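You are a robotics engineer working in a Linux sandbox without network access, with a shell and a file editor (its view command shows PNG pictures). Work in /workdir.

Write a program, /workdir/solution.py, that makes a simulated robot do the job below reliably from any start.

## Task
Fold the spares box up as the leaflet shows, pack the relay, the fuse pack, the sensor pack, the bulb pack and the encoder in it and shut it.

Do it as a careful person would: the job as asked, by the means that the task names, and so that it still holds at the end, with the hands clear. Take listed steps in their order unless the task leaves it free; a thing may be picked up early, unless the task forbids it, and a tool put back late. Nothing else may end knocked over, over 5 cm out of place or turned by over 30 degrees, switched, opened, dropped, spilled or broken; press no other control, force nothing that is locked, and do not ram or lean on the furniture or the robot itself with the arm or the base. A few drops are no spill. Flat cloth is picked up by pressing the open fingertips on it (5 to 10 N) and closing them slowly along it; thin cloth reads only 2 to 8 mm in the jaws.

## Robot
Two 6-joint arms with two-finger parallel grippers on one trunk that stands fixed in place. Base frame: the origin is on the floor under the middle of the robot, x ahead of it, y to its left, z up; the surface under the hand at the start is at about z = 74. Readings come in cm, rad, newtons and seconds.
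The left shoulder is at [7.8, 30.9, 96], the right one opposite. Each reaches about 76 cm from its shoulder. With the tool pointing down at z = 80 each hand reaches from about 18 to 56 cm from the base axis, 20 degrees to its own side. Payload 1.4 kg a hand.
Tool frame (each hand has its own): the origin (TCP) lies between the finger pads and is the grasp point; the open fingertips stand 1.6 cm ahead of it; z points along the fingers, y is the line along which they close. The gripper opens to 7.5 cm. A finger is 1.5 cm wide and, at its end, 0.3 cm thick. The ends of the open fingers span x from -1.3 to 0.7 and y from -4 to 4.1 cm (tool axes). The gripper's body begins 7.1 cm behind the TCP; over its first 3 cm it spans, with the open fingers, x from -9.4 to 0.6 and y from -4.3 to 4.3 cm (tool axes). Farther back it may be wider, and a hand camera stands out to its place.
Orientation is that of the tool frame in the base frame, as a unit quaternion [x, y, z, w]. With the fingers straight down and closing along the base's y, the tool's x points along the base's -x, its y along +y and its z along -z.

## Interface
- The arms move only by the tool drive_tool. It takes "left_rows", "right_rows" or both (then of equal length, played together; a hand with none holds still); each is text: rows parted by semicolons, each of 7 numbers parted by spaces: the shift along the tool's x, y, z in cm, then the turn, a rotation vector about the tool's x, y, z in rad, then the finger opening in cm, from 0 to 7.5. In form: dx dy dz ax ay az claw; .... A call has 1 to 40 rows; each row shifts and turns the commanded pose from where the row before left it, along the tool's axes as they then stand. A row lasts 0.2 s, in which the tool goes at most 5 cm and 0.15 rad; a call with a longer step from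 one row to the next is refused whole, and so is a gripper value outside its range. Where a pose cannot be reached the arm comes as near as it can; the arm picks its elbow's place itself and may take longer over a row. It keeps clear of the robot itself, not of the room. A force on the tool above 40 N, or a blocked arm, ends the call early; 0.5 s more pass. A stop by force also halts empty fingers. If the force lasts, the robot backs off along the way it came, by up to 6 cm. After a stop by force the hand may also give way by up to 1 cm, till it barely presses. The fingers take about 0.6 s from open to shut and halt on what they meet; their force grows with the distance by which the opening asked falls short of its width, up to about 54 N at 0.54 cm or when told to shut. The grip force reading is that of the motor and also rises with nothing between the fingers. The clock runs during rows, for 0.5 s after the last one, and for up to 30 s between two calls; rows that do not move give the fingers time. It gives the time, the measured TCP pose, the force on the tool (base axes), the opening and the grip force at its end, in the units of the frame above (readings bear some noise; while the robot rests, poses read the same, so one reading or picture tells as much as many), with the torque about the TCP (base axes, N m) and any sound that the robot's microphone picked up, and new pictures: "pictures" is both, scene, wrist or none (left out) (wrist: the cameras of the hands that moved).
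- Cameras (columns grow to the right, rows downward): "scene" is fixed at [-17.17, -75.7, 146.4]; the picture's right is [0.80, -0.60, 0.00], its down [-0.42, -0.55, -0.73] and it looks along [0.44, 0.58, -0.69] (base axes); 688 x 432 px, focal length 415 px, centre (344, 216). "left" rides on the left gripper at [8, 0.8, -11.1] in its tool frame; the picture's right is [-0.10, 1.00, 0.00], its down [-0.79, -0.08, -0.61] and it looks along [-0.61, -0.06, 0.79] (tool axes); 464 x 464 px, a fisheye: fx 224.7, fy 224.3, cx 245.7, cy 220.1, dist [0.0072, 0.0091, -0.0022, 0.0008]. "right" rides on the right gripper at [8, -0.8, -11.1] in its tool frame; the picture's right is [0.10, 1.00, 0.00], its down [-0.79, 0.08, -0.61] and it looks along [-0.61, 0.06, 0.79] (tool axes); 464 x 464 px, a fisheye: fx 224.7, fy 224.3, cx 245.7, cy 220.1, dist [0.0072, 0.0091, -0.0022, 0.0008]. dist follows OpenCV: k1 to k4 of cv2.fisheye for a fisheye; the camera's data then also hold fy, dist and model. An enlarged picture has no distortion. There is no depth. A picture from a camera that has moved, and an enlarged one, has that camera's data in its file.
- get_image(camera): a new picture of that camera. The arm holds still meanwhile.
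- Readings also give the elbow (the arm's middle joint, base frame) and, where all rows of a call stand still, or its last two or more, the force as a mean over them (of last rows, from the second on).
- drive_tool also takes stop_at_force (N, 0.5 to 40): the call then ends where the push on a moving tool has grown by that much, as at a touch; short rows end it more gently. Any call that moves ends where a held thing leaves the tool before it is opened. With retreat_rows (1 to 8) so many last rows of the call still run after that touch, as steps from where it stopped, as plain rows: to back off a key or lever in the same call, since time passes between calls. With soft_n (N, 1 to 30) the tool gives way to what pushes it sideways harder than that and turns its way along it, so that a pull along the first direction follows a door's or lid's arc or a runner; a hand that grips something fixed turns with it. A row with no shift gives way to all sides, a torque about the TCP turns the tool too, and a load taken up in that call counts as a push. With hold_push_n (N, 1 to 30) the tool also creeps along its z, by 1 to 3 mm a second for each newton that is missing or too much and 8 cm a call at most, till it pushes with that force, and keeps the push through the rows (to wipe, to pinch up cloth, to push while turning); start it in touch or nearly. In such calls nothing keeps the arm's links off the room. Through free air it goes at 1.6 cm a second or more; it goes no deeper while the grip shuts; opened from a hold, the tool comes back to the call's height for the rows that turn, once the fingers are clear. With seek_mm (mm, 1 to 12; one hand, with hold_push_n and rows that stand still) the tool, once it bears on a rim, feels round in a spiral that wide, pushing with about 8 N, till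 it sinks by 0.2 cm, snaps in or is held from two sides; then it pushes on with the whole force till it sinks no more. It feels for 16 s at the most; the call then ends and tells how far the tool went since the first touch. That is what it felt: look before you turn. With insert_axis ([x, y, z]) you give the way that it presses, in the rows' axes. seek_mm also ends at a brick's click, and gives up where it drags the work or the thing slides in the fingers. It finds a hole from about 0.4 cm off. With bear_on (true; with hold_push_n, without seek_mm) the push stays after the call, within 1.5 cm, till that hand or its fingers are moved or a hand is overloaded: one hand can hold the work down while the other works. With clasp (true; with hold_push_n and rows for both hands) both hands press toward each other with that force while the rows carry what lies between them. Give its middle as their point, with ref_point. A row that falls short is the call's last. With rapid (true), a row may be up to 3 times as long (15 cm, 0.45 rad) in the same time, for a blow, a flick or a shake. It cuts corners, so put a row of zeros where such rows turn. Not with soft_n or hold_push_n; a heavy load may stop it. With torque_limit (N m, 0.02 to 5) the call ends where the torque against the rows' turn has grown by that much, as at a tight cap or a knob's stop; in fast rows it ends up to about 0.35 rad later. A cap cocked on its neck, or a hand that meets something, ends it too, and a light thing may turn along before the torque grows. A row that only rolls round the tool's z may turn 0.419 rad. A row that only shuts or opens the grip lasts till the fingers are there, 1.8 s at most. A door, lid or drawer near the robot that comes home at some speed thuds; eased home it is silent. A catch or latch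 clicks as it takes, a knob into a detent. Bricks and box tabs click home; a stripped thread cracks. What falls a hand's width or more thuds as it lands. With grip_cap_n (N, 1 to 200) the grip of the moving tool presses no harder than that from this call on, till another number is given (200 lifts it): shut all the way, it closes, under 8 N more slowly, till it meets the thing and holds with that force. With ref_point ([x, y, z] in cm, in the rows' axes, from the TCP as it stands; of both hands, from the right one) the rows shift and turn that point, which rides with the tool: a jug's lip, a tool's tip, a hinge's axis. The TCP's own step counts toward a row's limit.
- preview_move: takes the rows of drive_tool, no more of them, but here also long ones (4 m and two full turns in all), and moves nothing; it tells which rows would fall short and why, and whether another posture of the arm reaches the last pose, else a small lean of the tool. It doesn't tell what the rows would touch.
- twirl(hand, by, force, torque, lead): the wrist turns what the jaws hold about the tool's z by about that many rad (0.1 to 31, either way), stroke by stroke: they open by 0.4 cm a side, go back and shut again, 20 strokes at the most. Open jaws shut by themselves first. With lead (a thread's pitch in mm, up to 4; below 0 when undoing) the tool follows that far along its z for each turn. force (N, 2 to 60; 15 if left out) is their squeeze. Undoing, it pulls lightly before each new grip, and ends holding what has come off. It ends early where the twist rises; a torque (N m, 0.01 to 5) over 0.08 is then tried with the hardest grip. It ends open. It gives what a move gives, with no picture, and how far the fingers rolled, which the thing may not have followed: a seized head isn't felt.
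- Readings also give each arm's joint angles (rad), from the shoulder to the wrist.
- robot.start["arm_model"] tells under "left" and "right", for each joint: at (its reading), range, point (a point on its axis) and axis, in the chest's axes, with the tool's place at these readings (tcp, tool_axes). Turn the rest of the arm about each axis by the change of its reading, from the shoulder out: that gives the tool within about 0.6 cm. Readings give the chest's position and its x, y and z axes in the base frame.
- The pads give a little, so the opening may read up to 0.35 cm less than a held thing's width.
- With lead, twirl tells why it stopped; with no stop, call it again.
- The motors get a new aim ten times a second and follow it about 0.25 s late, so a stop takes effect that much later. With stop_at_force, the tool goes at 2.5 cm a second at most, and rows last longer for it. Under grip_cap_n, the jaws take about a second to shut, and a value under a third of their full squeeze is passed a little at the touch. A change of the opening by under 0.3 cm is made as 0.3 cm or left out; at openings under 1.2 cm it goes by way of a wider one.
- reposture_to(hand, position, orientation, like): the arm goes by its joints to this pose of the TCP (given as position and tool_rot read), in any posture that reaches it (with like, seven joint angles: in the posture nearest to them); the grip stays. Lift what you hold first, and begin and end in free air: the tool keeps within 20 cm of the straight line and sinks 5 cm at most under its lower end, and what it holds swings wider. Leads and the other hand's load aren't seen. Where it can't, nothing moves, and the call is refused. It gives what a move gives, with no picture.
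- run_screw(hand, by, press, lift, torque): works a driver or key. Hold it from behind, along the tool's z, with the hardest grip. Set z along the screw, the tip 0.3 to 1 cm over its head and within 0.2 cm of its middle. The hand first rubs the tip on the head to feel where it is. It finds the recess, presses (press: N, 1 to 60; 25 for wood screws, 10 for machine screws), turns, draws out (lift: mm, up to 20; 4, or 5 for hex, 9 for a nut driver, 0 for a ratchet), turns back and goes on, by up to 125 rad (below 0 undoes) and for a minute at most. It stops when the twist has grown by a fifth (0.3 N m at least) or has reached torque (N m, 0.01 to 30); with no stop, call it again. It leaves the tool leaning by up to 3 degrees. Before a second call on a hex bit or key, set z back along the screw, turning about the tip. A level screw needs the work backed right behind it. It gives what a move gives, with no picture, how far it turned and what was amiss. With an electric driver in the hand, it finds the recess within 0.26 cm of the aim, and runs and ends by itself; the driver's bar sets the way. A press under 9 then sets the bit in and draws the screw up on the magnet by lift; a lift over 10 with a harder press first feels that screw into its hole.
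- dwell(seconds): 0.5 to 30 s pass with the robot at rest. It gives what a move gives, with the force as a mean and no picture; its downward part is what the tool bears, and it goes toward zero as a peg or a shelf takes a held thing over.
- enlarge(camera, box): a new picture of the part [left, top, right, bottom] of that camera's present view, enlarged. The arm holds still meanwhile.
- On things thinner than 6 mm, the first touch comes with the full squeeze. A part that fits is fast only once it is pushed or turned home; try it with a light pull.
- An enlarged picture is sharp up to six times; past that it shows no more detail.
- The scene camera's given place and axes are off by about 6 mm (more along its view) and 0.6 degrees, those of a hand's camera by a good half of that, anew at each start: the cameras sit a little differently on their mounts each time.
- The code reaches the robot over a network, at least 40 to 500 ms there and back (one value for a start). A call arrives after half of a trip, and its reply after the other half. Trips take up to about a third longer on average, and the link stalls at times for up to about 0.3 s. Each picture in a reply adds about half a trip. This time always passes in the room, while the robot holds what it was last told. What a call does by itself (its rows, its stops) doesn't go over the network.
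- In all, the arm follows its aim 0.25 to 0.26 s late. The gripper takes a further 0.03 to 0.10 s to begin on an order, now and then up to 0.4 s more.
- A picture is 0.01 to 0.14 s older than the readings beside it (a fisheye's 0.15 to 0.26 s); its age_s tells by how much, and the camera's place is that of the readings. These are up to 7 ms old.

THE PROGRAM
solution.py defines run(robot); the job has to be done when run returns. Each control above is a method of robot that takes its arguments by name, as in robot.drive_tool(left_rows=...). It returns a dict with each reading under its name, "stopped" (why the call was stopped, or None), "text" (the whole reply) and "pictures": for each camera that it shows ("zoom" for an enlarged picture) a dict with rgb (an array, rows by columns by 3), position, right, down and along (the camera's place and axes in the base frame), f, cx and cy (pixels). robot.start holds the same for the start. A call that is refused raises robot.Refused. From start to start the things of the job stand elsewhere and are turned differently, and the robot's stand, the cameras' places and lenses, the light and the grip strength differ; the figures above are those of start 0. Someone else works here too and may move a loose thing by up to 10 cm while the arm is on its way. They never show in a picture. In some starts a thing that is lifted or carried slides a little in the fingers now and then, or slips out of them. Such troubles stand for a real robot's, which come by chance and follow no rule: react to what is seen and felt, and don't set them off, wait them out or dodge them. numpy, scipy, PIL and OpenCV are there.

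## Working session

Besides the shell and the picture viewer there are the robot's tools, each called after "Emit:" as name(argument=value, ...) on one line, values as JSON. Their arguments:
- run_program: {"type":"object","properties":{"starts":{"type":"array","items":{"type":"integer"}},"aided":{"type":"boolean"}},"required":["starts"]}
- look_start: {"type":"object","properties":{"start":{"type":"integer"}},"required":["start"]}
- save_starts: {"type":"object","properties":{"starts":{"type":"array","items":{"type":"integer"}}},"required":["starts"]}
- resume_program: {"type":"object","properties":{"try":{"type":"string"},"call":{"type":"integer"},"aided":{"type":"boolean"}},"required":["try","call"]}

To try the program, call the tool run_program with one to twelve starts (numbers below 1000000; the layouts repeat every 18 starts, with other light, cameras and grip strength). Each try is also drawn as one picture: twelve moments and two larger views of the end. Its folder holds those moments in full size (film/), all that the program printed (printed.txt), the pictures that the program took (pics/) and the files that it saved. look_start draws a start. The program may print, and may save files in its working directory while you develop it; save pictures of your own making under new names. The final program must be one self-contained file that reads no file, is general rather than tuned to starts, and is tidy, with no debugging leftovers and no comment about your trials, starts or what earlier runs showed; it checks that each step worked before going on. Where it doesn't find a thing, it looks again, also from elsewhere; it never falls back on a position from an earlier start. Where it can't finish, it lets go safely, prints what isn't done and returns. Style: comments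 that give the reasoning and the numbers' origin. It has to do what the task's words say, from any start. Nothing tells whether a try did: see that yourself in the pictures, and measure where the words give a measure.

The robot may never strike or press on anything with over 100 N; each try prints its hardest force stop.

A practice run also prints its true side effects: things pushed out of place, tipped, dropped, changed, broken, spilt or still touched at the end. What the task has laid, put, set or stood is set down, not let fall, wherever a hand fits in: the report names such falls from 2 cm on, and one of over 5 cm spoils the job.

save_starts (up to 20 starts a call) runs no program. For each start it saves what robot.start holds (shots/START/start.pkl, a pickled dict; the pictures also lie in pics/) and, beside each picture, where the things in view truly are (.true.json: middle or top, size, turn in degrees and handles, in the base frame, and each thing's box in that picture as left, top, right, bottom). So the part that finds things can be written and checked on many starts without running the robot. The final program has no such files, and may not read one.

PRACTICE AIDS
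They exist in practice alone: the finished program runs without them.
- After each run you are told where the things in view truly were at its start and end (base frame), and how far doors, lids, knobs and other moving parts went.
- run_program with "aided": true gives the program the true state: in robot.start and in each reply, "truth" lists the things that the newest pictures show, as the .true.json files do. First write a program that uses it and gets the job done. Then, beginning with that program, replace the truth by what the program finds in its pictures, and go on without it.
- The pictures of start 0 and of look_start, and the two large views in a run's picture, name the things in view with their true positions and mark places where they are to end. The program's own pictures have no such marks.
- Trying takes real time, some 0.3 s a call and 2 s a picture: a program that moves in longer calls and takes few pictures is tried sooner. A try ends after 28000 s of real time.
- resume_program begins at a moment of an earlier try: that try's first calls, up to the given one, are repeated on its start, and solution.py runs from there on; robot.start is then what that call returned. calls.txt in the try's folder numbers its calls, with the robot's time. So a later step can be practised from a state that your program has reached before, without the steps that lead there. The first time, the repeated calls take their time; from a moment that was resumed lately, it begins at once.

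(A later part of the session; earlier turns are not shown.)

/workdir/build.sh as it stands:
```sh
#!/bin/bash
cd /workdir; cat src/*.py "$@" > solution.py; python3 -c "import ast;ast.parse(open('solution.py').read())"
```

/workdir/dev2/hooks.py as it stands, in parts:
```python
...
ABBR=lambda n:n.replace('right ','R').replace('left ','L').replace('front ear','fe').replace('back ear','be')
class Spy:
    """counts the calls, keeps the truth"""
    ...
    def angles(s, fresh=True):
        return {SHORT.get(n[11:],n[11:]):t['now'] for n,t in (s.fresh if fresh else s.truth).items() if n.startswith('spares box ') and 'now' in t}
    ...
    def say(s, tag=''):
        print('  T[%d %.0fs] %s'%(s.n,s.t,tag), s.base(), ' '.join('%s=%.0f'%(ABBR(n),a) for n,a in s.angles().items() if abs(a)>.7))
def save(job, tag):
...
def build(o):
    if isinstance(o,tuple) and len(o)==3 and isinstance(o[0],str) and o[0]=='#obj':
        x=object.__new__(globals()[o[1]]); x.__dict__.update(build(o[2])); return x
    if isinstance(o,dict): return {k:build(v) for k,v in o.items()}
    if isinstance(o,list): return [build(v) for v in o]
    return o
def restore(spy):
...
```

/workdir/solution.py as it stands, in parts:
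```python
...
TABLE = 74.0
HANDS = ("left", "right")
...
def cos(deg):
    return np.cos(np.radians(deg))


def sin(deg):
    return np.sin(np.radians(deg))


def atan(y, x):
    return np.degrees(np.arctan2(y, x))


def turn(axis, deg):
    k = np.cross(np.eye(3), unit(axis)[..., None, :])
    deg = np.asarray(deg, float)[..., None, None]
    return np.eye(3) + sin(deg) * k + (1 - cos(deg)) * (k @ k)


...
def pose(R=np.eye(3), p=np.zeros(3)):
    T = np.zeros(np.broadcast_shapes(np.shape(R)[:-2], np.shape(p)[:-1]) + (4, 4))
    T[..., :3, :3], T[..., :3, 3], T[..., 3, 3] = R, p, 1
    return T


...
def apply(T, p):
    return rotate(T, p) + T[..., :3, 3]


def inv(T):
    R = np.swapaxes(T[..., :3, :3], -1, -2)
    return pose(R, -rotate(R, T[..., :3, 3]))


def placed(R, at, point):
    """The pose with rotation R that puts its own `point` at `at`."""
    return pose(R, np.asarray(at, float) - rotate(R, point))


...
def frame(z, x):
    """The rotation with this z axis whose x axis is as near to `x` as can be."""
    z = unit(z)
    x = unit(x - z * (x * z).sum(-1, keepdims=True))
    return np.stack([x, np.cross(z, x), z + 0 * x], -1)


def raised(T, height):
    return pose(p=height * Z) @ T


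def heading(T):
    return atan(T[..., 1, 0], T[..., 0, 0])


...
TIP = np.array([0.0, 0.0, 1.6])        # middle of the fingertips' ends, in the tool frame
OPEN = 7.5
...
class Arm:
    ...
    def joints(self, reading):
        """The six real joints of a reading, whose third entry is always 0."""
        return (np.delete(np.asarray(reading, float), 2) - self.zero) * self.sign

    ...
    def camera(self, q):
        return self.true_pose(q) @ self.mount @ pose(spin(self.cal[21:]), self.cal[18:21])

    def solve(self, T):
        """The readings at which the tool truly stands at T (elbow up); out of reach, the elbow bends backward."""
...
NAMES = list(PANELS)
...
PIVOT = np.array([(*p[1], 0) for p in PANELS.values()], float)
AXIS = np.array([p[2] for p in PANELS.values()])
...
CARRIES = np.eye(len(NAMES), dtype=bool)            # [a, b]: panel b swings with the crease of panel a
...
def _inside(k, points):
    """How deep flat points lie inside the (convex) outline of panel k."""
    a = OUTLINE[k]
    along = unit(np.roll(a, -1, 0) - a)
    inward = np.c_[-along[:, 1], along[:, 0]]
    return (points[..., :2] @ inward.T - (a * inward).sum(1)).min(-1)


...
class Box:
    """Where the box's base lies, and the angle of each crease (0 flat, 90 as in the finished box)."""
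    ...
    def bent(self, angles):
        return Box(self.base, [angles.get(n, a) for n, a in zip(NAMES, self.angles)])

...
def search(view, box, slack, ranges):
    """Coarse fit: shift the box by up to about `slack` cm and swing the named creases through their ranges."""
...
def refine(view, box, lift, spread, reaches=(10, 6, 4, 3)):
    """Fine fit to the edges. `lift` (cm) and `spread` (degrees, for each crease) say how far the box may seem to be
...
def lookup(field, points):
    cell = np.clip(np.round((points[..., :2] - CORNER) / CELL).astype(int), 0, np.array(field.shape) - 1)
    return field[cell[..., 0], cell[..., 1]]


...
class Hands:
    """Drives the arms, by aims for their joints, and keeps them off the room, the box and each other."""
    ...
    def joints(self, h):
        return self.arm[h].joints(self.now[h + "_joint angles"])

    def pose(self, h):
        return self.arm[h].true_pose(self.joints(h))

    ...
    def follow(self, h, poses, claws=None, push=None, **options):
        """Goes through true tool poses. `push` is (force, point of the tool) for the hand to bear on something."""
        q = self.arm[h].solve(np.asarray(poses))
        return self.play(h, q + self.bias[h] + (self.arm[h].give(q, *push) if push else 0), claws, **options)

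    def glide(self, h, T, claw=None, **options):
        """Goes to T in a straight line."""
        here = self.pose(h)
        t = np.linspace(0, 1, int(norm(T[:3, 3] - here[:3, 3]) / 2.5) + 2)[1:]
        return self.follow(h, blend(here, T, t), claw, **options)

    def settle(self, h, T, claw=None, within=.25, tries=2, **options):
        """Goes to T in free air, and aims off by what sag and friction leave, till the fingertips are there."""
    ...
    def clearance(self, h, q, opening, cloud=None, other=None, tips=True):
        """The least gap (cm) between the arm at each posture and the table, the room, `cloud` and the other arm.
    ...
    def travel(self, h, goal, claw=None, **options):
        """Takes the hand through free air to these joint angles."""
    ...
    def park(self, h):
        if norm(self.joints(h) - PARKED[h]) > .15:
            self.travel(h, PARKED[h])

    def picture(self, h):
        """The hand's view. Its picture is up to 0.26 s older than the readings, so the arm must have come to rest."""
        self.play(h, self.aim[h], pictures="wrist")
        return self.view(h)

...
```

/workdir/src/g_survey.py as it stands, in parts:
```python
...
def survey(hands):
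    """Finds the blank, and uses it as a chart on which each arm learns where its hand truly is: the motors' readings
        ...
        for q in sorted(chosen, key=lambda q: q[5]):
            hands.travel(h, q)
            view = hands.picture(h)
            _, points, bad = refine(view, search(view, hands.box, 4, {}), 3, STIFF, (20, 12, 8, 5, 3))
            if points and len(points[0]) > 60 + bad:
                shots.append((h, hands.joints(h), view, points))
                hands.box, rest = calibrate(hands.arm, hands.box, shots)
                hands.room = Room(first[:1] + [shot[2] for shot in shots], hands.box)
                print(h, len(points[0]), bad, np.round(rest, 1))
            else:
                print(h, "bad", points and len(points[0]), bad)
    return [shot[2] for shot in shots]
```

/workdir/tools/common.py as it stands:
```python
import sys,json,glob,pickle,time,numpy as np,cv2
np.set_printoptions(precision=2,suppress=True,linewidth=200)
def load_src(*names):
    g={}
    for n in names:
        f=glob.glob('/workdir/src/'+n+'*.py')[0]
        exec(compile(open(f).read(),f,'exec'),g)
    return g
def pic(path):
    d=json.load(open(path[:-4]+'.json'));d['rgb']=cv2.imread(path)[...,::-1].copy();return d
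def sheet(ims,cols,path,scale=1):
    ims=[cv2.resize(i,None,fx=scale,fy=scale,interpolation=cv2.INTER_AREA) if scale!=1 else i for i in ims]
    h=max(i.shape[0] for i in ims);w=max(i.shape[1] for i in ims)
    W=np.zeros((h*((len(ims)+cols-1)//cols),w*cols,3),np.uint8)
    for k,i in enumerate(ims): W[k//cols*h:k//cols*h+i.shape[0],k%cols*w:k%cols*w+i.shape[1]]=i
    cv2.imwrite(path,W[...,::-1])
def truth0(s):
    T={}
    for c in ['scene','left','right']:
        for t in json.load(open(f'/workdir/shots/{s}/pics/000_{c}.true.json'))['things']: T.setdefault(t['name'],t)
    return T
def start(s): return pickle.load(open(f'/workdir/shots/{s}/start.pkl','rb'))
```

View /workdir/pics/a.png

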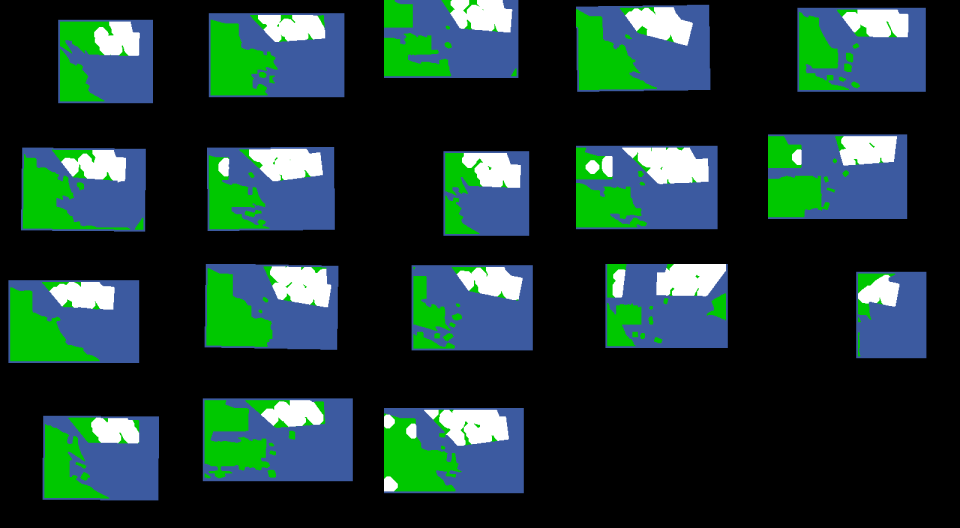

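Emit:
run_program(starts=[6,17,14,4], aided=true)

```text
start 6: the program ran to its end; ended at 91 s after 34 calls; force stops 0; side effects: none; picture: runs/017_start6/film.png
truly, at the start (base frame, cm): spares box middle [41.3, -9.2, 74.1], turned -175.0 degrees; relay middle [25.2, 11.3, 75.1], turned -124.0 degrees; spares box inside top [41.4, -9.4, 74.3], turned -175.0 degrees; fuse pack middle [32.4, 21.8, 74.9], turned -107.0 degrees; sensor pack middle [41.8, 17.6, 75.1], turned -118.0 degrees; bulb pack middle [64.5, 19.7, 75.0], turned 35.0 degrees; encoder middle [33.7, 14.4, 75.2], turned -2.0 degrees; spares box right side middle [29.3, -10.2, 74.1], turned to 0.0 degrees (shut 90.0, open 0.0); processor fan middle [30.1, 31.0, 74.7], turned -90.0 degrees; processor middle [41.1, 28.2, 76.0], turned -90.0 degrees; spares box right back ear middle [30.2, -20.7, 74.1], turned to 0.0 degrees (shut 90.0, open 0.0); spares box right front ear middle [28.4, 0.5, 74.1], turned to -0.0 degrees (shut 90.0, open 0.0); spares box back wall middle [42.2, -19.7, 74.1], turned to -0.0 degrees (shut 90.0, open 0.0); red memory module middle [40.4, 39.2, 76.4], turned -90.0 degrees; coin cell middle [47.1, 28.2, 76.0], turned -90.0 degrees; spares box front wall middle [40.4, 1.3, 74.1], turned to -0.0 degrees (shut 90.0, open 0.0)
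truly, at the end (base frame, cm): spares box middle [41.3, -9.2, 74.1], turned -175.0 degrees; relay middle [25.2, 11.3, 75.1], turned -124.0 degrees; spares box inside top [41.4, -9.4, 74.3], turned -175.0 degrees; fuse pack middle [32.4, 21.8, 74.9], turned -107.0 degrees; sensor pack middle [41.8, 17.6, 75.1], turned -118.0 degrees; bulb pack middle [64.5, 19.7, 75.0], turned 35.0 degrees; encoder middle [33.7, 14.4, 75.2], turned -2.0 degrees; spares box inner wall middle [40.0, 6.7, 74.1], turned to 0.0 degrees (shut 90.0, open 0.0); spares box wall top middle [40.2, 4.1, 74.1], turned to -0.0 degrees (shut 90.0, open 0.0); spares box right front ear middle [28.4, 0.5, 74.1], turned to -0.0 degrees (shut 90.0, open 0.0); spares box front wall middle [40.4, 1.3, 74.1], turned to -0.0 degrees (shut 90.0, open 0.0); processor middle [41.1, 28.2, 76.0], turned -90.0 degrees; processor fan middle [30.1, 31.0, 74.7], turned -90.0 degrees; coin cell middle [47.1, 28.2, 76.0], turned -90.0 degrees; spares box left front ear middle [52.4, 2.5, 74.1], turned to -0.0 degrees (shut 90.0, open 0.0); purple licence dongle middle [52.8, 28.2, 76.9], turned -90.0 degrees
truly, parts that move: spares box right side turns from 90 (shut) to 0 (open) degrees: 0 at the start, 0 to 0 on the way, 0 at the end; spares box right back ear turns from 90 (shut) to 0 (open) degrees: 0 at the start, 0 to 0 on the way, 0 at the end; spares box right front ear turns from 90 (shut) to 0 (open) degrees: -0 at the start, -0 to -0 on the way, -0 at the end; spares box back wall turns from 90 (shut) to 0 (open) degrees: -0 at the start, -0 to -0 on the way, -0 at the end; spares box front wall turns from 90 (shut) to 0 (open) degrees: -0 at the start, -0 to -0 on the way, -0 at the end; spares box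 wall top turns from 90 (shut) to 0 (open) degrees: -0 at the start, -0 to -0 on the way, -0 at the end; spares box inner wall turns from 90 (shut) to 0 (open) degrees: 0 at the start, 0 to 0 on the way, 0 at the end; spares box right lid wing turns from 90 (shut) to 0 (open) degrees: 0 at the start, 0 to 0 on the way, 0 at the end
right 163 1 [0.3]
right 216 8 [0.3 0.3]
right 219 1 [0.3 0.3 0.3]
right 230 3 [0.3 0.3 0.3 0.3]
right 198 4 [0.3 0.4 0.3 0.4 0.4]
right 238 5 [0.3 0.4 0.3 0.4 0.4 0.4]
right 223 0 [0.3 0.4 0.4 0.4 0.4 0.4 0.3]
right 212 1 [0.4 0.4 0.4 0.5 0.5 0.4 0.3 0.4]
left 153 1 [0.4 0.4 0.4 0.5 0.5 0.4 0.3 0.4 0.3]
left 247 4 [0.4 0.4 0.4 0.5 0.5 0.4 0.3 0.4 0.4 0.3]
left 228 8 [0.4 0.4 0.4 0.5 0.5 0.4 0.3 0.4 0.4 0.3 0.3]
left 225 6 [0.4 0.4 0.4 0.5 0.5 0.4 0.3 0.4 0.4 0.3 0.3 0.3]
left 135 18 [0.4 0.4 0.4 0.5 0.5 0.4 0.3 0.4 0.4 0.3 0.4 0.4 0.5]
left 209 12 [0.4 0.4 0.4 0.5 0.5 0.4 0.3 0.4 0.4 0.3 0.4 0.5 0.5 0.4]
left 168 1 [0.4 0.4 0.4 0.5 0.5 0.4 0.3 0.4 0.4 0.3 0.4 0.5 0.5 0.5 0.5]
left 199 3 [0.4 0.4 0.4 0.5 0.5 0.4 0.3 0.4 0.4 0.4 0.4 0.6 0.5 0.4 0.5 0.5]
  T[34 91s] survey (41.3, -9.2, 74.1, -175.0, 0) 
[41.07 -9.61 74.15] -175.80777287978862 cpu 26
left [-0.6  -0.83  0.96 -1.33  0.18  0.28] [-0.03  0.08  0.36] [ 0.01 -0.33 -0.27]
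right [-0.91  0.68  0.04  1.21  0.88 -1.58] [ 0.02 -0.08 -0.22] [-0.13 -0.1  -0.14]
CK 34 survey 91s

start 17: the program ran to its end; ended at 94 s after 34 calls; force stops 0; side effects: none; picture: runs/017_start17/film.png
truly, at the start (base frame, cm): spares box middle [39.9, -12.5, 74.1], turned 154.0 degrees; relay middle [29.3, 21.8, 75.1], turned 90.0 degrees; spares box inside top [39.8, -12.7, 74.3], turned 154.0 degrees; fuse pack middle [22.9, 12.3, 74.9], turned 36.0 degrees; sensor pack middle [33.9, 12.2, 75.1], turned 84.0 degrees; bulb pack middle [66.1, 18.2, 75.0], turned -96.0 degrees; encoder middle [55.9, 17.6, 75.2], turned 4.0 degrees; spares box right side middle [29.0, -7.2, 74.1], turned to 0.0 degrees (shut 90.0, open 0.0); processor middle [41.1, 28.2, 76.0], turned -90.0 degrees; processor fan middle [30.1, 31.0, 74.7], turned -90.0 degrees; spares box right front ear middle [33.8, 2.4, 74.1], turned to -0.0 degrees (shut 90.0, open 0.0); spares box right back ear middle [24.4, -16.6, 74.1], turned to 0.0 degrees (shut 90.0, open 0.0); coin cell middle [47.1, 28.2, 76.0], turned -90.0 degrees; spares box front wall middle [44.5, -3.0, 74.1], turned to -0.0 degrees (shut 90.0, open 0.0); spares box back wall middle [35.2, -22.0, 74.1], turned to -0.0 degrees (shut 90.0, open 0.0); spares box wall top middle [45.7, -0.6, 74.1], turned to -0.0 degrees (shut 90.0, open 0.0)
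truly, at the end (base frame, cm): spares box middle [39.9, -12.5, 74.1], turned 154.0 degrees; relay middle [29.3, 21.8, 75.1], turned 90.0 degrees; spares box inside top [39.8, -12.7, 74.3], turned 154.0 degrees; fuse pack middle [22.9, 12.3, 74.9], turned 36.0 degrees; sensor pack middle [33.9, 12.2, 75.1], turned 84.0 degrees; bulb pack middle [66.1, 18.2, 75.0], turned -96.0 degrees; encoder middle [55.9, 17.6, 75.2], turned 4.0 degrees; spares box inner wall middle [46.9, 1.9, 74.1], turned to 0.0 degrees (shut 90.0, open 0.0); spares box wall top middle [45.7, -0.6, 74.1], turned to -0.0 degrees (shut 90.0, open 0.0); spares box front wall middle [44.5, -3.0, 74.1], turned to -0.0 degrees (shut 90.0, open 0.0); spares box right front ear middle [33.8, 2.4, 74.1], turned to -0.0 degrees (shut 90.0, open 0.0); spares box left front ear middle [55.4, -8.2, 74.1], turned to -0.0 degrees (shut 90.0, open 0.0); spares box right side middle [29.0, -7.2, 74.1], turned to 0.0 degrees (shut 90.0, open 0.0); spares box left side middle [50.7, -17.8, 74.1], turned to 0.0 degrees (shut 90.0, open 0.0); spares box back wall middle [35.2, -22.0, 74.1], turned to -0.0 degrees (shut 90.0, open 0.0); processor fan middle [30.1, 31.0, 74.7], turned -90.0 degrees
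truly, parts that move: spares box right side turns from 90 (shut) to 0 (open) degrees: 0 at the start, 0 to 0 on the way, 0 at the end; spares box right front ear turns from 90 (shut) to 0 (open) degrees: -0 at the start, -0 to -0 on the way, -0 at the end; spares box right back ear turns from 90 (shut) to 0 (open) degrees: 0 at the start, 0 to 0 on the way, 0 at the end; spares box front wall turns from 90 (shut) to 0 (open) degrees: -0 at the start, -0 to -0 on the way, -0 at the end; spares box back wall turns from 90 (shut) to 0 (open) degrees: -0 at the start, -0 to -0 on the way, -0 at the end; spares box wall top turns from 90 (shut) to 0 (open) degrees: -0 at the start, -0 to -0 on the way, -0 at the end; spares box inner wall turns from 90 (shut) to 0 (open) degrees: 0 at the start, 0 to 0 on the way, 0 at the end; spares box left side turns from 90 (shut) to 0 (open) degrees: 0 at the start, 0 to 0 on the way, 0 at the end
right 214 0 [0.2]
right 193 14 [0.2 0.3]
right 204 0 [0.3 0.3 0.3]
right 159 4 [0.2 0.4 0.3 0.4]
right 183 1 [0.3 0.4 0.4 0.4 0.4]
right 202 28 [0.3 0.4 0.4 0.4 0.4 0.4]
right 211 0 [0.3 0.4 0.5 0.5 0.4 0.4 0.4]
right 192 4 [0.3 0.4 0.6 0.5 0.4 0.4 0.4 0.5]
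left 203 10 [0.3 0.4 0.6 0.5 0.4 0.4 0.4 0.5 0.3]
left 142 0 [0.3 0.4 0.6 0.5 0.4 0.4 0.4 0.5 0.3 0.3]
left 225 3 [0.3 0.4 0.6 0.5 0.4 0.4 0.4 0.5 0.3 0.3 0.3]
left 169 2 [0.3 0.4 0.6 0.5 0.4 0.4 0.4 0.5 0.3 0.3 0.3 0.3]
left 201 6 [0.3 0.4 0.6 0.5 0.4 0.4 0.4 0.5 0.4 0.3 0.3 0.3 0.3]
left 197 1 [0.3 0.4 0.6 0.5 0.4 0.4 0.4 0.5 0.4 0.4 0.3 0.5 0.4 0.5]
left 212 3 [0.3 0.4 0.6 0.5 0.4 0.4 0.4 0.5 0.4 0.4 0.3 0.5 0.4 0.5 0.4]
left 178 17 [0.3 0.4 0.6 0.5 0.4 0.4 0.4 0.5 0.4 0.4 0.3 0.5 0.4 0.5 0.4 0.4]
  T[34 94s] survey (39.9, -12.5, 74.1, 154.0, 0) 
[ 38.94 -12.46  74.15] 153.23356756383473 cpu 26
left [-0.75 -0.16  0.12  1.1   1.51  4.43] [-0.02 -0.27 -0.57] [ 0.01  0.02 -0.27]
right [-0.34  0.69  0.09  2.3  -0.58  2.44] [ 0.02  0.27 -0.13] [-0.03 -0.52 -0.12]
CK 34 survey 94s

start 14: the program ran to its end; ended at 94 s after 34 calls; force stops 0; side effects: none; picture: runs/017_start14/film.png
truly, at the start (base frame, cm): spares box middle [30.5, -26.2, 74.1], turned -179.0 degrees; relay middle [23.4, 3.8, 75.1], turned 63.0 degrees; spares box inside top [30.5, -26.3, 74.3], turned -179.0 degrees; fuse pack middle [39.7, -3.5, 74.9], turned 27.0 degrees; sensor pack middle [41.5, 4.8, 75.1], turned -90.0 degrees; bulb pack middle [47.6, -4.7, 75.0], turned 79.0 degrees; encoder middle [56.5, -11.5, 75.2], turned -170.0 degrees; processor middle [41.1, 13.2, 76.0], turned -90.0 degrees; processor fan middle [30.1, 16.0, 74.7], turned -90.0 degrees; spares box left side middle [42.5, -25.9, 74.1], turned to 0.0 degrees (shut 90.0, open 0.0); spares box front wall middle [30.2, -15.6, 74.1], turned to -0.0 degrees (shut 90.0, open 0.0); spares box back wall middle [30.7, -36.8, 74.1], turned to -0.0 degrees (shut 90.0, open 0.0); spares box left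 front ear middle [42.3, -15.2, 74.1], turned to -0.0 degrees (shut 90.0, open 0.0); coin cell middle [47.1, 13.2, 76.0], turned -90.0 degrees; spares box wall top middle [30.2, -12.9, 74.1], turned to -0.0 degrees (shut 90.0, open 0.0); spares box left back ear middle [42.7, -36.4, 74.1], turned to 0.0 degrees (shut 90.0, open 0.0)
truly, at the end (base frame, cm): spares box middle [30.5, -26.2, 74.1], turned -179.0 degrees; relay middle [23.4, 3.8, 75.1], turned 63.0 degrees; spares box inside top [30.5, -26.3, 74.3], turned -179.0 degrees; fuse pack middle [39.7, -3.5, 74.9], turned 27.0 degrees; sensor pack middle [41.5, 4.8, 75.1], turned -90.0 degrees; bulb pack middle [47.6, -4.7, 75.0], turned 79.0 degrees; encoder middle [56.5, -11.5, 75.2], turned -170.0 degrees; coin cell middle [47.1, 13.2, 76.0], turned -90.0 degrees; processor middle [41.1, 13.2, 76.0], turned -90.0 degrees; spares box left front ear middle [42.3, -15.2, 74.1], turned to -0.0 degrees (shut 90.0, open 0.0); purple licence dongle middle [52.8, 13.2, 76.9], turned -90.0 degrees; spares box inner wall middle [30.1, -10.2, 74.1], turned to 0.0 degrees (shut 90.0, open 0.0); spares box wall top middle [30.2, -12.9, 74.1], turned to -0.0 degrees (shut 90.0, open 0.0); spares box front wall middle [30.2, -15.6, 74.1], turned to -0.0 degrees (shut 90.0, open 0.0); processor fan middle [30.1, 16.0, 74.7], turned -90.0 degrees; parts holder middle [46.6, 21.0, 75.3], turned -90.0 degrees
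truly, parts that move: spares box left side turns from 90 (shut) to 0 (open) degrees: 0 at the start, 0 to 0 on the way, 0 at the end; spares box front wall turns from 90 (shut) to 0 (open) degrees: -0 at the start, -0 to -0 on the way, -0 at the end; spares box back wall turns from 90 (shut) to 0 (open) degrees: -0 at the start, -0 to -0 on the way, -0 at the end; spares box left front ear turns from 90 (shut) to 0 (open) degrees: -0 at the start, -0 to -0 on the way, -0 at the end; spares box wall top turns from 90 (shut) to 0 (open) degrees: -0 at the start, -0 to -0 on the way, -0 at the end; spares box left back ear turns from 90 (shut) to 0 (open) degrees: 0 at the start, 0 to 0 on the way, 0 at the end; spares box inner wall turns from 90 (shut) to 0 (open) degrees: 0 at the start, 0 to 0 on the way, 0 at the end; spares box right side turns from 90 (shut) to 0 (open) degrees: -0 at the start, -0 to -0 on the way, -0 at the end
right 168 3 [0.2]
right 167 1 [0.3 0.4]
right 103 0 [0.3 0.4 0.5]
right 111 1 [0.4 0.4 0.5 0.5]
right 127 5 [0.4 0.4 0.5 0.5 0.3]
right 135 1 [0.4 0.5 0.5 0.5 0.4 0.3]
right 165 1 [0.4 0.5 0.5 0.5 0.4 0.3 0.5]
right 161 1 [0.3 0.5 0.5 0.5 0.4 0.4 0.5 0.4]
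left 171 7 [0.3 0.5 0.5 0.5 0.4 0.4 0.5 0.4 0.6]
left 169 4 [0.3 0.5 0.5 0.5 0.4 0.4 0.5 0.4 0.6 0.4]
left 164 6 [0.3 0.5 0.5 0.5 0.4 0.4 0.5 0.4 0.6 0.4 0.6]
left 190 17 [0.3 0.5 0.5 0.5 0.4 0.4 0.5 0.4 0.6 0.4 0.6 0.5]
left 99 12 [0.3 0.5 0.5 0.5 0.4 0.4 0.5 0.4 0.6 0.4 0.6 0.5 0.4]
left 186 1 [0.3 0.5 0.5 0.5 0.4 0.4 0.5 0.4 0.6 0.4 0.6 0.6 0.5 0.4]
left 158 11 [0.3 0.5 0.5 0.5 0.4 0.4 0.5 0.4 0.7 0.4 0.6 0.6 0.5 0.4 0.4]
left 143 18 [0.3 0.5 0.5 0.5 0.4 0.4 0.5 0.4 0.8 0.4 0.6 0.6 0.7 0.4 0.4 0.6]
  T[34 94s] survey (30.5, -26.2, 74.1, -179.0, 0) 
[ 29.42 -26.5   74.15] -178.6623190569336 cpu 24
left [ 0.01  0.37 -0.05  2.19 -0.23 -0.01] [ 0.   -0.05 -0.  ] [0.27 0.11 0.07]
right [ 0.17  0.71  0.4   1.74 -1.31 -2.87] [-0.    0.05 -0.08] [0.02 0.02 0.74]
CK 34 survey 94s

start 4: the program ran to its end; ended at 89 s after 34 calls; force stops 0; side effects: none; picture: runs/017_start4/film.png
truly, at the start (base frame, cm): spares box middle [48.2, -28.6, 74.1], turned 163.0 degrees; relay middle [28.7, -5.5, 75.1], turned -143.0 degrees; spares box inside top [48.2, -28.7, 74.3], turned 163.0 degrees; fuse pack middle [43.2, 1.3, 74.9], turned -2.0 degrees; sensor pack middle [51.6, -0.4, 75.1], turned -1.0 degrees; bulb pack middle [60.1, -6.6, 75.0], turned -58.0 degrees; encoder middle [33.5, 5.2, 75.2], turned -160.0 degrees; processor fan middle [35.1, 16.0, 74.7], turned -90.0 degrees; spares box right side middle [36.7, -25.1, 74.1], turned to 0.0 degrees (shut 90.0, open 0.0); spares box right back ear middle [33.7, -35.2, 74.1], turned to 0.0 degrees (shut 90.0, open 0.0); processor middle [46.1, 13.2, 76.0], turned -90.0 degrees; spares box right front ear middle [39.8, -14.8, 74.1], turned to -0.0 degrees (shut 90.0, open 0.0); heat sink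 middle [35.1, 27.0, 75.5], turned -90.0 degrees; red memory module middle [45.4, 24.2, 76.4], turned -90.0 degrees; spares box back wall middle [45.2, -38.7, 74.1], turned to -0.0 degrees (shut 90.0, open 0.0); spares box right lid wing middle [31.7, -45.5, 74.1], turned to 0.0 degrees (shut 90.0, open 0.0)
truly, at the end (base frame, cm): spares box middle [48.2, -28.6, 74.1], turned 163.0 degrees; relay middle [28.7, -5.5, 75.1], turned -143.0 degrees; spares box inside top [48.2, -28.7, 74.3], turned 163.0 degrees; fuse pack middle [43.2, 1.3, 74.9], turned -2.0 degrees; sensor pack middle [51.6, -0.4, 75.1], turned -1.0 degrees; bulb pack middle [60.1, -6.6, 75.0], turned -58.0 degrees; encoder middle [33.5, 5.2, 75.2], turned -160.0 degrees; coin cell middle [52.1, 13.2, 76.0], turned -90.0 degrees; purple licence dongle middle [57.8, 13.2, 76.9], turned -90.0 degrees; spares box inner wall middle [52.8, -13.2, 74.1], turned to 0.0 degrees (shut 90.0, open 0.0); processor middle [46.1, 13.2, 76.0], turned -90.0 degrees; spares box wall top middle [52.1, -15.8, 74.1], turned to -0.0 degrees (shut 90.0, open 0.0); spares box front wall middle [51.3, -18.4, 74.1], turned to -0.0 degrees (shut 90.0, open 0.0); spares box right front ear middle [39.8, -14.8, 74.1], turned to -0.0 degrees (shut 90.0, open 0.0); parts holder middle [51.6, 21.0, 75.3], turned -90.0 degrees; blue graphics card middle [57.4, 24.2, 77.7], turned 180.0 degrees
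truly, parts that move: spares box right side turns from 90 (shut) to 0 (open) degrees: 0 at the start, 0 to 0 on the way, 0 at the end; spares box right back ear turns from 90 (shut) to 0 (open) degrees: 0 at the start, 0 to 0 on the way, 0 at the end; spares box right front ear turns from 90 (shut) to 0 (open) degrees: -0 at the start, -0 to -0 on the way, -0 at the end; spares box back wall turns from 90 (shut) to 0 (open) degrees: -0 at the start, -0 to -0 on the way, -0 at the end; spares box right lid wing turns from 90 (shut) to 0 (open) degrees: 0 at the start, 0 to 0 on the way, 0 at the end; spares box front wall turns from 90 (shut) to 0 (open) degrees: -0 at the start, -0 to -0 on the way, -0 at the end; spares box wall top turns from 90 (shut) to 0 (open) degrees: -0 at the start, -0 to -0 on the way, -0 at the end; spares box lid turns from 90 (shut) to 0 (open) degrees: 0 at the start, 0 to 0 on the way, 0 at the end
right 200 2 [0.3]
right 213 8 [0.3 0.3]
right 226 3 [0.3 0.3 0.3]
right 185 4 [0.3 0.4 0.4 0.3]
right 228 2 [0.3 0.4 0.5 0.3 0.3]
right 213 1 [0.3 0.5 0.6 0.3 0.5 0.5]
right 229 6 [0.3 0.5 0.5 0.3 0.6 0.5 0.5]
right 205 6 [0.4 0.5 0.5 0.4 0.7 0.5 0.6 0.7]
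left 183 1 [0.4 0.5 0.5 0.4 0.7 0.5 0.6 0.7 0.3]
left 216 14 [0.4 0.5 0.5 0.4 0.7 0.5 0.6 0.7 0.3 0.4]
left 208 22 [0.4 0.5 0.5 0.4 0.7 0.5 0.6 0.7 0.3 0.4 0.4]
left 208 20 [0.4 0.5 0.5 0.4 0.7 0.5 0.6 0.7 0.3 0.4 0.4 0.4]
left 155 8 [0.4 0.5 0.5 0.4 0.7 0.5 0.6 0.7 0.3 0.5 0.4 0.4 0.5]
left 196 24 [0.4 0.5 0.5 0.4 0.7 0.5 0.6 0.7 0.3 0.5 0.4 0.5 0.5 0.4]
left 209 1 [0.4 0.5 0.5 0.4 0.7 0.5 0.6 0.7 0.4 0.5 0.4 0.5 0.5 0.5 0.5]
left 205 11 [0.4 0.5 0.5 0.4 0.7 0.5 0.6 0.7 0.4 0.5 0.5 0.5 0.5 0.6 0.4 0.5]
  T[34 89s] survey (48.2, -28.6, 74.1, 163.0, 0) 
[ 48.24 -26.2   74.15] 166.44124821324667 cpu 27
left [ 3.99  1.08  0.35  7.06 -1.34 -0.64] [ 0.11  0.26 -0.02] [-0.22 -0.25  0.48]
right [ 3.   -0.07  0.64 -0.96  0.76  2.56] [-0.11 -0.26 -0.18] [-0.17 -0.11  0.32]
CK 34 survey 89s
```

```bash
cd /workdir && cat > src/h_ways.py <<'E'

# ---------------------------------------------------------------------------------------------------- ways to work
class Way:
    """One way to do a step: the hand, and its key poses and openings in the box's frame. The hand has to keep off the
    points of `cloud`, and bears on the points of `stands`, which must have the table under them."""
    cost, stands = 0.0, np.zeros((1, 3))


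def combinations(kind, *fixed, **choices):
    return [kind(*fixed, **dict(zip(choices, values))) for values in itertools.product(*choices.values())]


def crease(name, station):
    """A frame on a crease: x out along the flat panel, y along the crease, z up."""
    k = NAMES.index(name)
    out = np.cross(Z, AXIS[k])
    return pose(np.column_stack([out, np.cross(Z, out), Z]), PIVOT[k] + abs(AXIS[k]) * station)


class Astride(Way):
    """A hand astride a crease, closing across it. `sign` says which way round the hand is, and `lean` how far it
    leans along the crease. A positive tilt raises the outer finger."""

    def __init__(self, name, hand, station, sign, lean):
        self.name, self.hand, self.station, self.sign, self.lean = name, hand, station, sign, lean
        self.frame = crease(name, station)
        self.cost = abs(lean) / 30

    def finger(self, opening, side):
        """The tip of the outer (1) or inner (-1) finger, in the tool frame."""
        return TIP + np.asarray(side * self.sign * opening / 2)[..., None] * Y

    def at(self, tilt, opening, x, z, side=-1):
        """The pose with that finger's tip at (x, z) of the crease's frame."""
        R = turn(Y, -np.asarray(tilt, float)) @ turn(X, self.lean) @ frame(-Z, self.sign * Y)
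        place = np.asarray(x)[..., None] * X + (np.asarray(z)[..., None] + .5 * abs(sin(self.lean))) * Z
        return self.frame @ placed(R, place, self.finger(np.asarray(opening, float), side))


class Fold(Astride):
    """One finger pins the card inside the crease, the other works the flap from outside."""
    GAP = .6                           # between the outer pad and the flap's edge, for the hand to come down

    def __init__(self, box, name, hand, station, sign, lean):
        super().__init__(name, hand, station, sign, lean)
        k = NAMES.index(name)
        if name == "inner":            # it bends at two creases 0.7 cm apart, as if at one between them
            self.frame = self.frame @ pose(p=-.34 * X)
        x = np.arange(3, 6, .02)
        self.length = x[_inside(k, apply(self.frame, x[:, None] * X)) > 0].max()
        self.angle = box[name] + (box["top"] if name == "inner" else 0)
        self.inset = min(5.6, OPEN - self.GAP - self.length * max(cos(self.angle), 0))
        high = self.length * sin(self.angle) + 2.5
        self.poses = self.at([-2, -2, 28, 0], np.array([OPEN, OPEN, 4.5, OPEN]), np.full(4, -self.inset), [high, .15, .15, 7])
        self.openings = np.array([OPEN, OPEN, 4.5, OPEN])
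        self.stands = apply(self.frame, [[-self.inset, 0, 0], [0, 0, 0]])
        self.ignores = [n for n, own in zip(NAMES, CARRIES[k]) if own]

E
cat > src/i_plan.py <<'E'

class Job:
    def __init__(self, robot):
        self.hands = Hands(robot)

    @property
    def box(self):
        return self.hands.box

    # ------------------------------------------------------------------------------------------------ planning
    def reach(self, ways, bases):
        """[way, base]: the degrees that the joints keep from their stops, or -1 if the hand would bear on air."""
        table = []
        for way in ways:
            arm = self.hands.arm[way.hand]
            held = lookup(self.hands.room.inland, apply(bases[:, None], way.stands)).min(1) > 1
            table.append(np.where(held, arm.room(arm.solve(bases[:, None] @ way.poses)).min(1), -1))
        return np.array(table)

    def gap(self, way, base, other=None):
        cloud = Box(base, self.box.angles).cloud(way.ignores)
        q = self.hands.arm[way.hand].solve(base @ way.poses)
        return self.hands.clearance(way.hand, q, way.openings, cloud[cloud[:, 2] > TABLE + .6], other, tips=False).min()

    def choose(self, ways, bases=None, effort=0):
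        """The best of the ways, at the best of the places for the box; None if none will do."""
        bases = self.box.base[None] if bases is None else bases
        room = self.reach(ways, bases)
        cost = np.where(room > 4, np.array([w.cost for w in ways])[:, None] + effort + 8 / np.maximum(room, 1), np.inf)
        for index in np.argsort(cost, None)[:min(400, np.isfinite(cost).sum())]:
            w, b = np.unravel_index(index, cost.shape)
            if self.gap(ways[w], bases[b]) > .3:
                return ways[w], bases[b]
        return None, None

    # ------------------------------------------------------------------------------------------------ looking
    def look(self, h, ranges={}, slack=1.0):
        """Corrects the box's place, and the angles of the named creases within their ranges, from the hand's picture."""
        view = self.hands.picture(h)
        spread = np.array([20 if n in ranges else .01 if self.box[n] == 0 else 2 for n in NAMES])
        box, points, bad = refine(view, search(view, self.box, slack, ranges), .1, spread)
        good = points is not None and len(points[0]) > 25 + bad
        if good:
            self.hands.box = box
        return good

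    def approach(self, way, claw, **options):
        self.hands.travel(way.hand, self.hands.arm[way.hand].solve(self.box.base @ raised(way.poses[0], 3)), claw, **options)

    # ------------------------------------------------------------------------------------------------ folding
    def pin(self, way, tilt, opening, claw=None, force=27, **options):
        """Tilts and closes the hand while its inner finger pins the card where it is."""
        tilt, opening = np.broadcast_arrays(np.atleast_1d(tilt), opening)
        poses = self.box.base @ way.at(tilt, opening, np.full(tilt.shape, -way.inset), np.full(tilt.shape, -.4))
        # With both tips down the push is shared; it passes to the inner one as the outer one rises.
        point = way.finger(opening, np.interp(tilt, [-2, 3], [-.4, -1]))
        return self.hands.follow(way.hand, poses, opening if claw is None else claw, (-force * Z, point), step=.8, **options)

    def pump(self, way):
        hands, h, L = self.hands, way.hand, way.length
        self.approach(way, OPEN, grip_cap_n=200)
        self.look(h)
        base = self.box.base
        hands.glide(h, base @ way.poses[0])
        hands.settle(h, base @ way.at(-2, OPEN, -way.inset, 1))
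        self.pin(way, -2.3, OPEN)
        self.tell(way, "down")
        angle = way.angle
        while angle < 27:
            touch = way.inset + L * cos(angle)
            opening = np.linspace(OPEN, touch, 3)[1:]
            self.pin(way, [-2.3] * 5, np.r_[opening, [touch] * 3], np.r_[opening, [touch - .7] * 3], grip_cap_n=10)
            self.tell(way, "squeeze %.2f" % touch)
            top = min(angle + 24 + angle * .6, 64)
            a = np.linspace(angle, top, int((top - angle) / 3) + 2)[1:]
            x, z, up = L * cos(a) + way.inset, L * sin(a) - .15, L * sin(angle) - .15
            opening = np.sqrt(x * x + z * z - up * up)
            tilt = np.minimum(atan(z, x) - atan(up, opening), 30)
            self.pin(way, tilt, opening, opening - .7, pictures="wrist")
            self.tell(way, "lift %.0f tilt %.0f op %.2f" % (top, tilt[-1], opening[-1]))
            self.pin(way, np.r_[tilt[-1], tilt[-1], np.linspace(tilt[-1], -2.3, 4)[1:]], np.r_[opening[-1] + .5, [OPEN] * 4], pictures="wrist")
            self.tell(way, "back")
            angle = .47 * top - 3
        opening = np.arange(OPEN, way.inset + .6, -.4)
        self.pin(way, -1, opening, grip_cap_n=15, still=2, pictures="wrist")
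        self.tell(way, "close")
        self.pin(way, np.linspace(0, 28, 8), np.linspace(opening[-1], 1.6, 8), still=2, pictures="wrist")
        self.tell(way, "over")
        self.pin(way, np.linspace(28, 10, 5), np.linspace(3, OPEN, 5), grip_cap_n=200)
        hands.follow(h, base @ way.at([10, 0, 0], np.full(3, OPEN), np.full(3, -way.inset), [1.5, 7, 10]))
        self.look(h, {way.name: (0, 85)})

    def sweep(self, way, top=170):
        hands, h, d = self.hands, way.hand, way.inset
        self.approach(way, OPEN, grip_cap_n=200)
        self.look(h)
        base = self.box.base
        hands.glide(h, base @ way.poses[0])
        hands.settle(h, base @ way.at(-2, OPEN, -d, 1))
        self.pin(way, -1, OPEN)
        self.tell(way, "down %.1f" % d)
        a = np.linspace(80, top, 12)
        r = np.interp(a, [80, 130], [1, 2.2])
        x, z = r * cos(a) + .3 * sin(a) + d, r * sin(a) - .3 * cos(a) - .15
        level = np.arange(OPEN, d + .9, -.5)
        tilt, opening = np.r_[0 * level, atan(z, x)], np.r_[level, np.hypot(x, z)]
        self.pin(way, tilt, opening, grip_cap_n=15, still=1, pictures="wrist")
        self.tell(way, "swept tilt %.0f op %.1f" % (tilt[-1], opening[-1]))
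        self.pin(way, tilt[::-2], opening[::-2], grip_cap_n=200)
        hands.follow(h, base @ way.at([0, 0, 0], np.full(3, OPEN), np.full(3, -d), [1.5, 7, 10]), OPEN)
        self.look(h, {way.name: (0, 85)})

E
cat >> dev2/hooks.py <<'E'
def _tell(s,way,tag):
    H=s.hands;h=way.hand;spy=H.robot;op=H.opening(h)
    M=inv(s.box.base@way.frame)@H.pose(h)
    print('     %s: in'%tag,apply(M,way.finger(op,-1)),'out',apply(M,way.finger(op,1)),'tilt %.1f op %.2f g%.0f'%(atan(M[0,2],-M[2,2]),op,H.now[h+'_gripper_force']),'F',np.round(H.now[h+'_force']).astype(int),end='')
    if spy.lastpic==spy.n: spy.say()
    else: print()
Job.tell=_tell
_note=Spy.note
def note(s,r):
    _note(s,r)
    if r.get('pictures'): s.lastpic=s.n
Spy.note=note
_look=Job.look
def look(s,h,ranges={},slack=1.0,**kw):
    before=s.box;spy=s.hands.robot;t0=time.process_time()
    ok=_look(s,h,ranges,slack,**kw);H=s.hands;b=s.box;t=spy.angles(False)
    pickle.dump(dict(pic=dict(H.now['pictures'][h]),T=H.arm[h].camera(H.joints(h)),base=before.base,angles=before.angles,ranges=ranges,slack=slack,truth=t,fresh=spy.angles(),tbase=spy.base(),after=(b.base,b.angles)),open('look_%03d.pkl'%spy.n,'wb'))
    D=inv(before.base)@b.base
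    print('  look[%d %.0fs]'%(spy.n,spy.t),h[0],'ok' if ok else 'BAD','d',D[:3,3],'%.1f'%heading(D),'at',b.base[:2,3].round(1),'%.0f'%heading(b.base),'true',spy.base(),' '.join('%s=%.0f/%s'%(ABBR(n),b[n],'%.0f'%t[n]+('' if n in spy.angles() else '?') if n in t else '?') for n in NAMES if abs(b[n])>1 or abs(t.get(n,0))>1),'cpu%.1f'%(time.process_time()-t0))
    if getattr(spy,'cheat',False): H.box=b.bent({n:a for n,a in spy.angles().items() if n in ranges})
    return ok
Job.look=look
def begin(robot):
    spy=Spy(robot)
    if robot.start['time_s']>0:
        job,tag=restore(spy)
        if isinstance(job,Hands):
            H=job;job=object.__new__(Job);job.hands=H
        return job,tag
    job=Job(spy);survey(job.hands);save(job,'survey');return job,'survey'
E
cat > dev2/x2.py <<'E'

def run(robot):
    job,tag=begin(robot);job.hands.robot.cheat=True
    job.hands.park('left')
    for name in ('right side','left side'):
        for k in range(4):
            if job.box[name]>72: break
            ways=combinations(Fold,job.box,name,hand=['right'],station=[-5,-2.5,0,2.5,5],sign=[1,-1],lean=[-30,-20,-10,0,10,20,30])
            way,_=job.choose(ways)
            if way is None: print('no way',name);break
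            print(name,way.hand,way.station,way.sign,way.lean,'inset %.2f'%way.inset)
            (job.pump if way.angle<27 else job.sweep)(way)
        save(job,name)
E
sed -i 's/^                print(h, len(points\[0\]), bad, np.round(rest, 1))$/                continue/; s/^            else:$/            if True:/' src/g_survey.py
./build.sh dev2/hooks.py dev2/x2.py; tail -3 runs/017_start17/calls.txt
cat > tools/t3.py <<'E'
from common import *
exec(open('/workdir/solution.py').read())
for s in (6,17,14,4):
    c=pickle.load(open(f'/workdir/runs/017_start{s}/ck_34_survey.pkl','rb'));H=build(c[6]);job=object.__new__(Job);job.hands=H
    for name in ('right side','left side','inner','right wing','left wing','flap'):
        t0=time.time()
        ways=combinations(Fold,job.box,name,hand=HANDS,station=[-5,-2.5,0,2.5,5] if 'wing' not in name else [19,21,23,25],sign=[1,-1],lean=[-30,-20,-10,0,10,20,30])
        way,_=job.choose(ways)
        print(s,name,way and (way.hand,way.station,way.sign,way.lean,way.inset,job.reach([way],job.box.base[None]),job.gap(way,job.box.base)),'%.1f'%(time.time()-t0))
sheet([cv2.imread(f'/workdir/runs/017_start{s}/room.png')[...,::-1] for s in (6,17,14,4)],2,'/workdir/pics/a.png',2)
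E
cd tools; python3 t3.py
```

```text
32 88.8 s drive_tool
33 93.3 s drive_tool
34 94.2 s drive_tool
6 right side ('right', 5, 1, 0, np.float64(2.08), array([[23.02]]), np.float64(2.9478147556797554)) 0.1
6 left side None 0.2
6 inner ('right', 5, 1, 0, np.float64(1.9000000000001265), array([[21.88]]), np.float64(2.750426822894415)) 0.1
6 right wing ('right', 23, 1, 0, np.float64(2.880000000000007), array([[24.93]]), np.float64(2.947593641860448)) 0.1
6 left wing ('right', 19, 1, 0, np.float64(2.8800000000000026), array([[26.52]]), np.float64(0.7999999999999998)) 0.1
6 flap ('right', 5, -1, 0, np.float64(2.940000000000008), array([[40.94]]), np.float64(2.947533478421602)) 0.1
17 right side ('right', 5, 1, 0, np.float64(2.080000000000002), array([[39.39]]), np.float64(2.9481195875047606)) 0.1
17 left side ('right', 5, -1, 0, np.float64(2.079999999999999), array([[32.65]]), np.float64(1.2244289008980518)) 0.1
17 inner ('right', 5, 1, 0, np.float64(1.9000000000000332), array([[19.19]]), np.float64(2.94250834002946)) 0.1
17 right wing ('right', 19, 1, 10, np.float64(2.88), array([[29.13]]), np.float64(0.7098459617746258)) 0.1
17 left wing ('right', 19, -1, 0, np.float64(2.88), array([[31.04]]), np.float64(2.943119370124646)) 0.1
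17 flap ('right', -5, -1, 0, np.float64(2.9399999999999995), array([[48.37]]), np.float64(2.9476938680559757)) 0.1
14 right side None 0.2
14 left side ('right', -5, -1, 0, np.float64(2.0799999999999983), array([[32.83]]), np.float64(2.941607738338175)) 0.1
14 inner ('right', -2.5, 1, 0, np.float64(1.900000000000004), array([[44.13]]), np.float64(0.7978762947341647)) 0.1
14 right wing None 0.1
14 left wing ('right', 19, 1, 0, np.float64(2.8800000000000043), array([[39.61]]), np.float64(2.9416494457780376)) 0.1
14 flap ('right', 2.5, -1, 0, np.float64(2.94), array([[42.23]]), np.float64(1.9095998502014162)) 0.1
4 right side ('right', 5, -1, 0, np.float64(2.079999999999999), array([[18.01]]), np.float64(2.944779130075344)) 0.1
4 left side ('right', 5, 1, 10, np.float64(2.0800000000000036), array([[6.76]]), np.float64(2.647888675662199)) 0.1
4 inner ('right', 5, 1, 0, np.float64(1.9000000000000368), array([[18.71]]), np.float64(2.9454097945476834)) 0.1
4 right wing ('right', 19, 1, 0, np.float64(2.880000000000001), array([[15.92]]), np.float64(2.944082359147015)) 0.1
4 left wing ('right', 19, -1, 0, np.float64(2.880000000000001), array([[14.96]]), np.float64(2.9443574428387196)) 0.1
4 flap ('right', 5, -1, 0, np.float64(2.940000000000006), array([[32.36]]), np.float64(2.9445095404420956)) 0.1
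```

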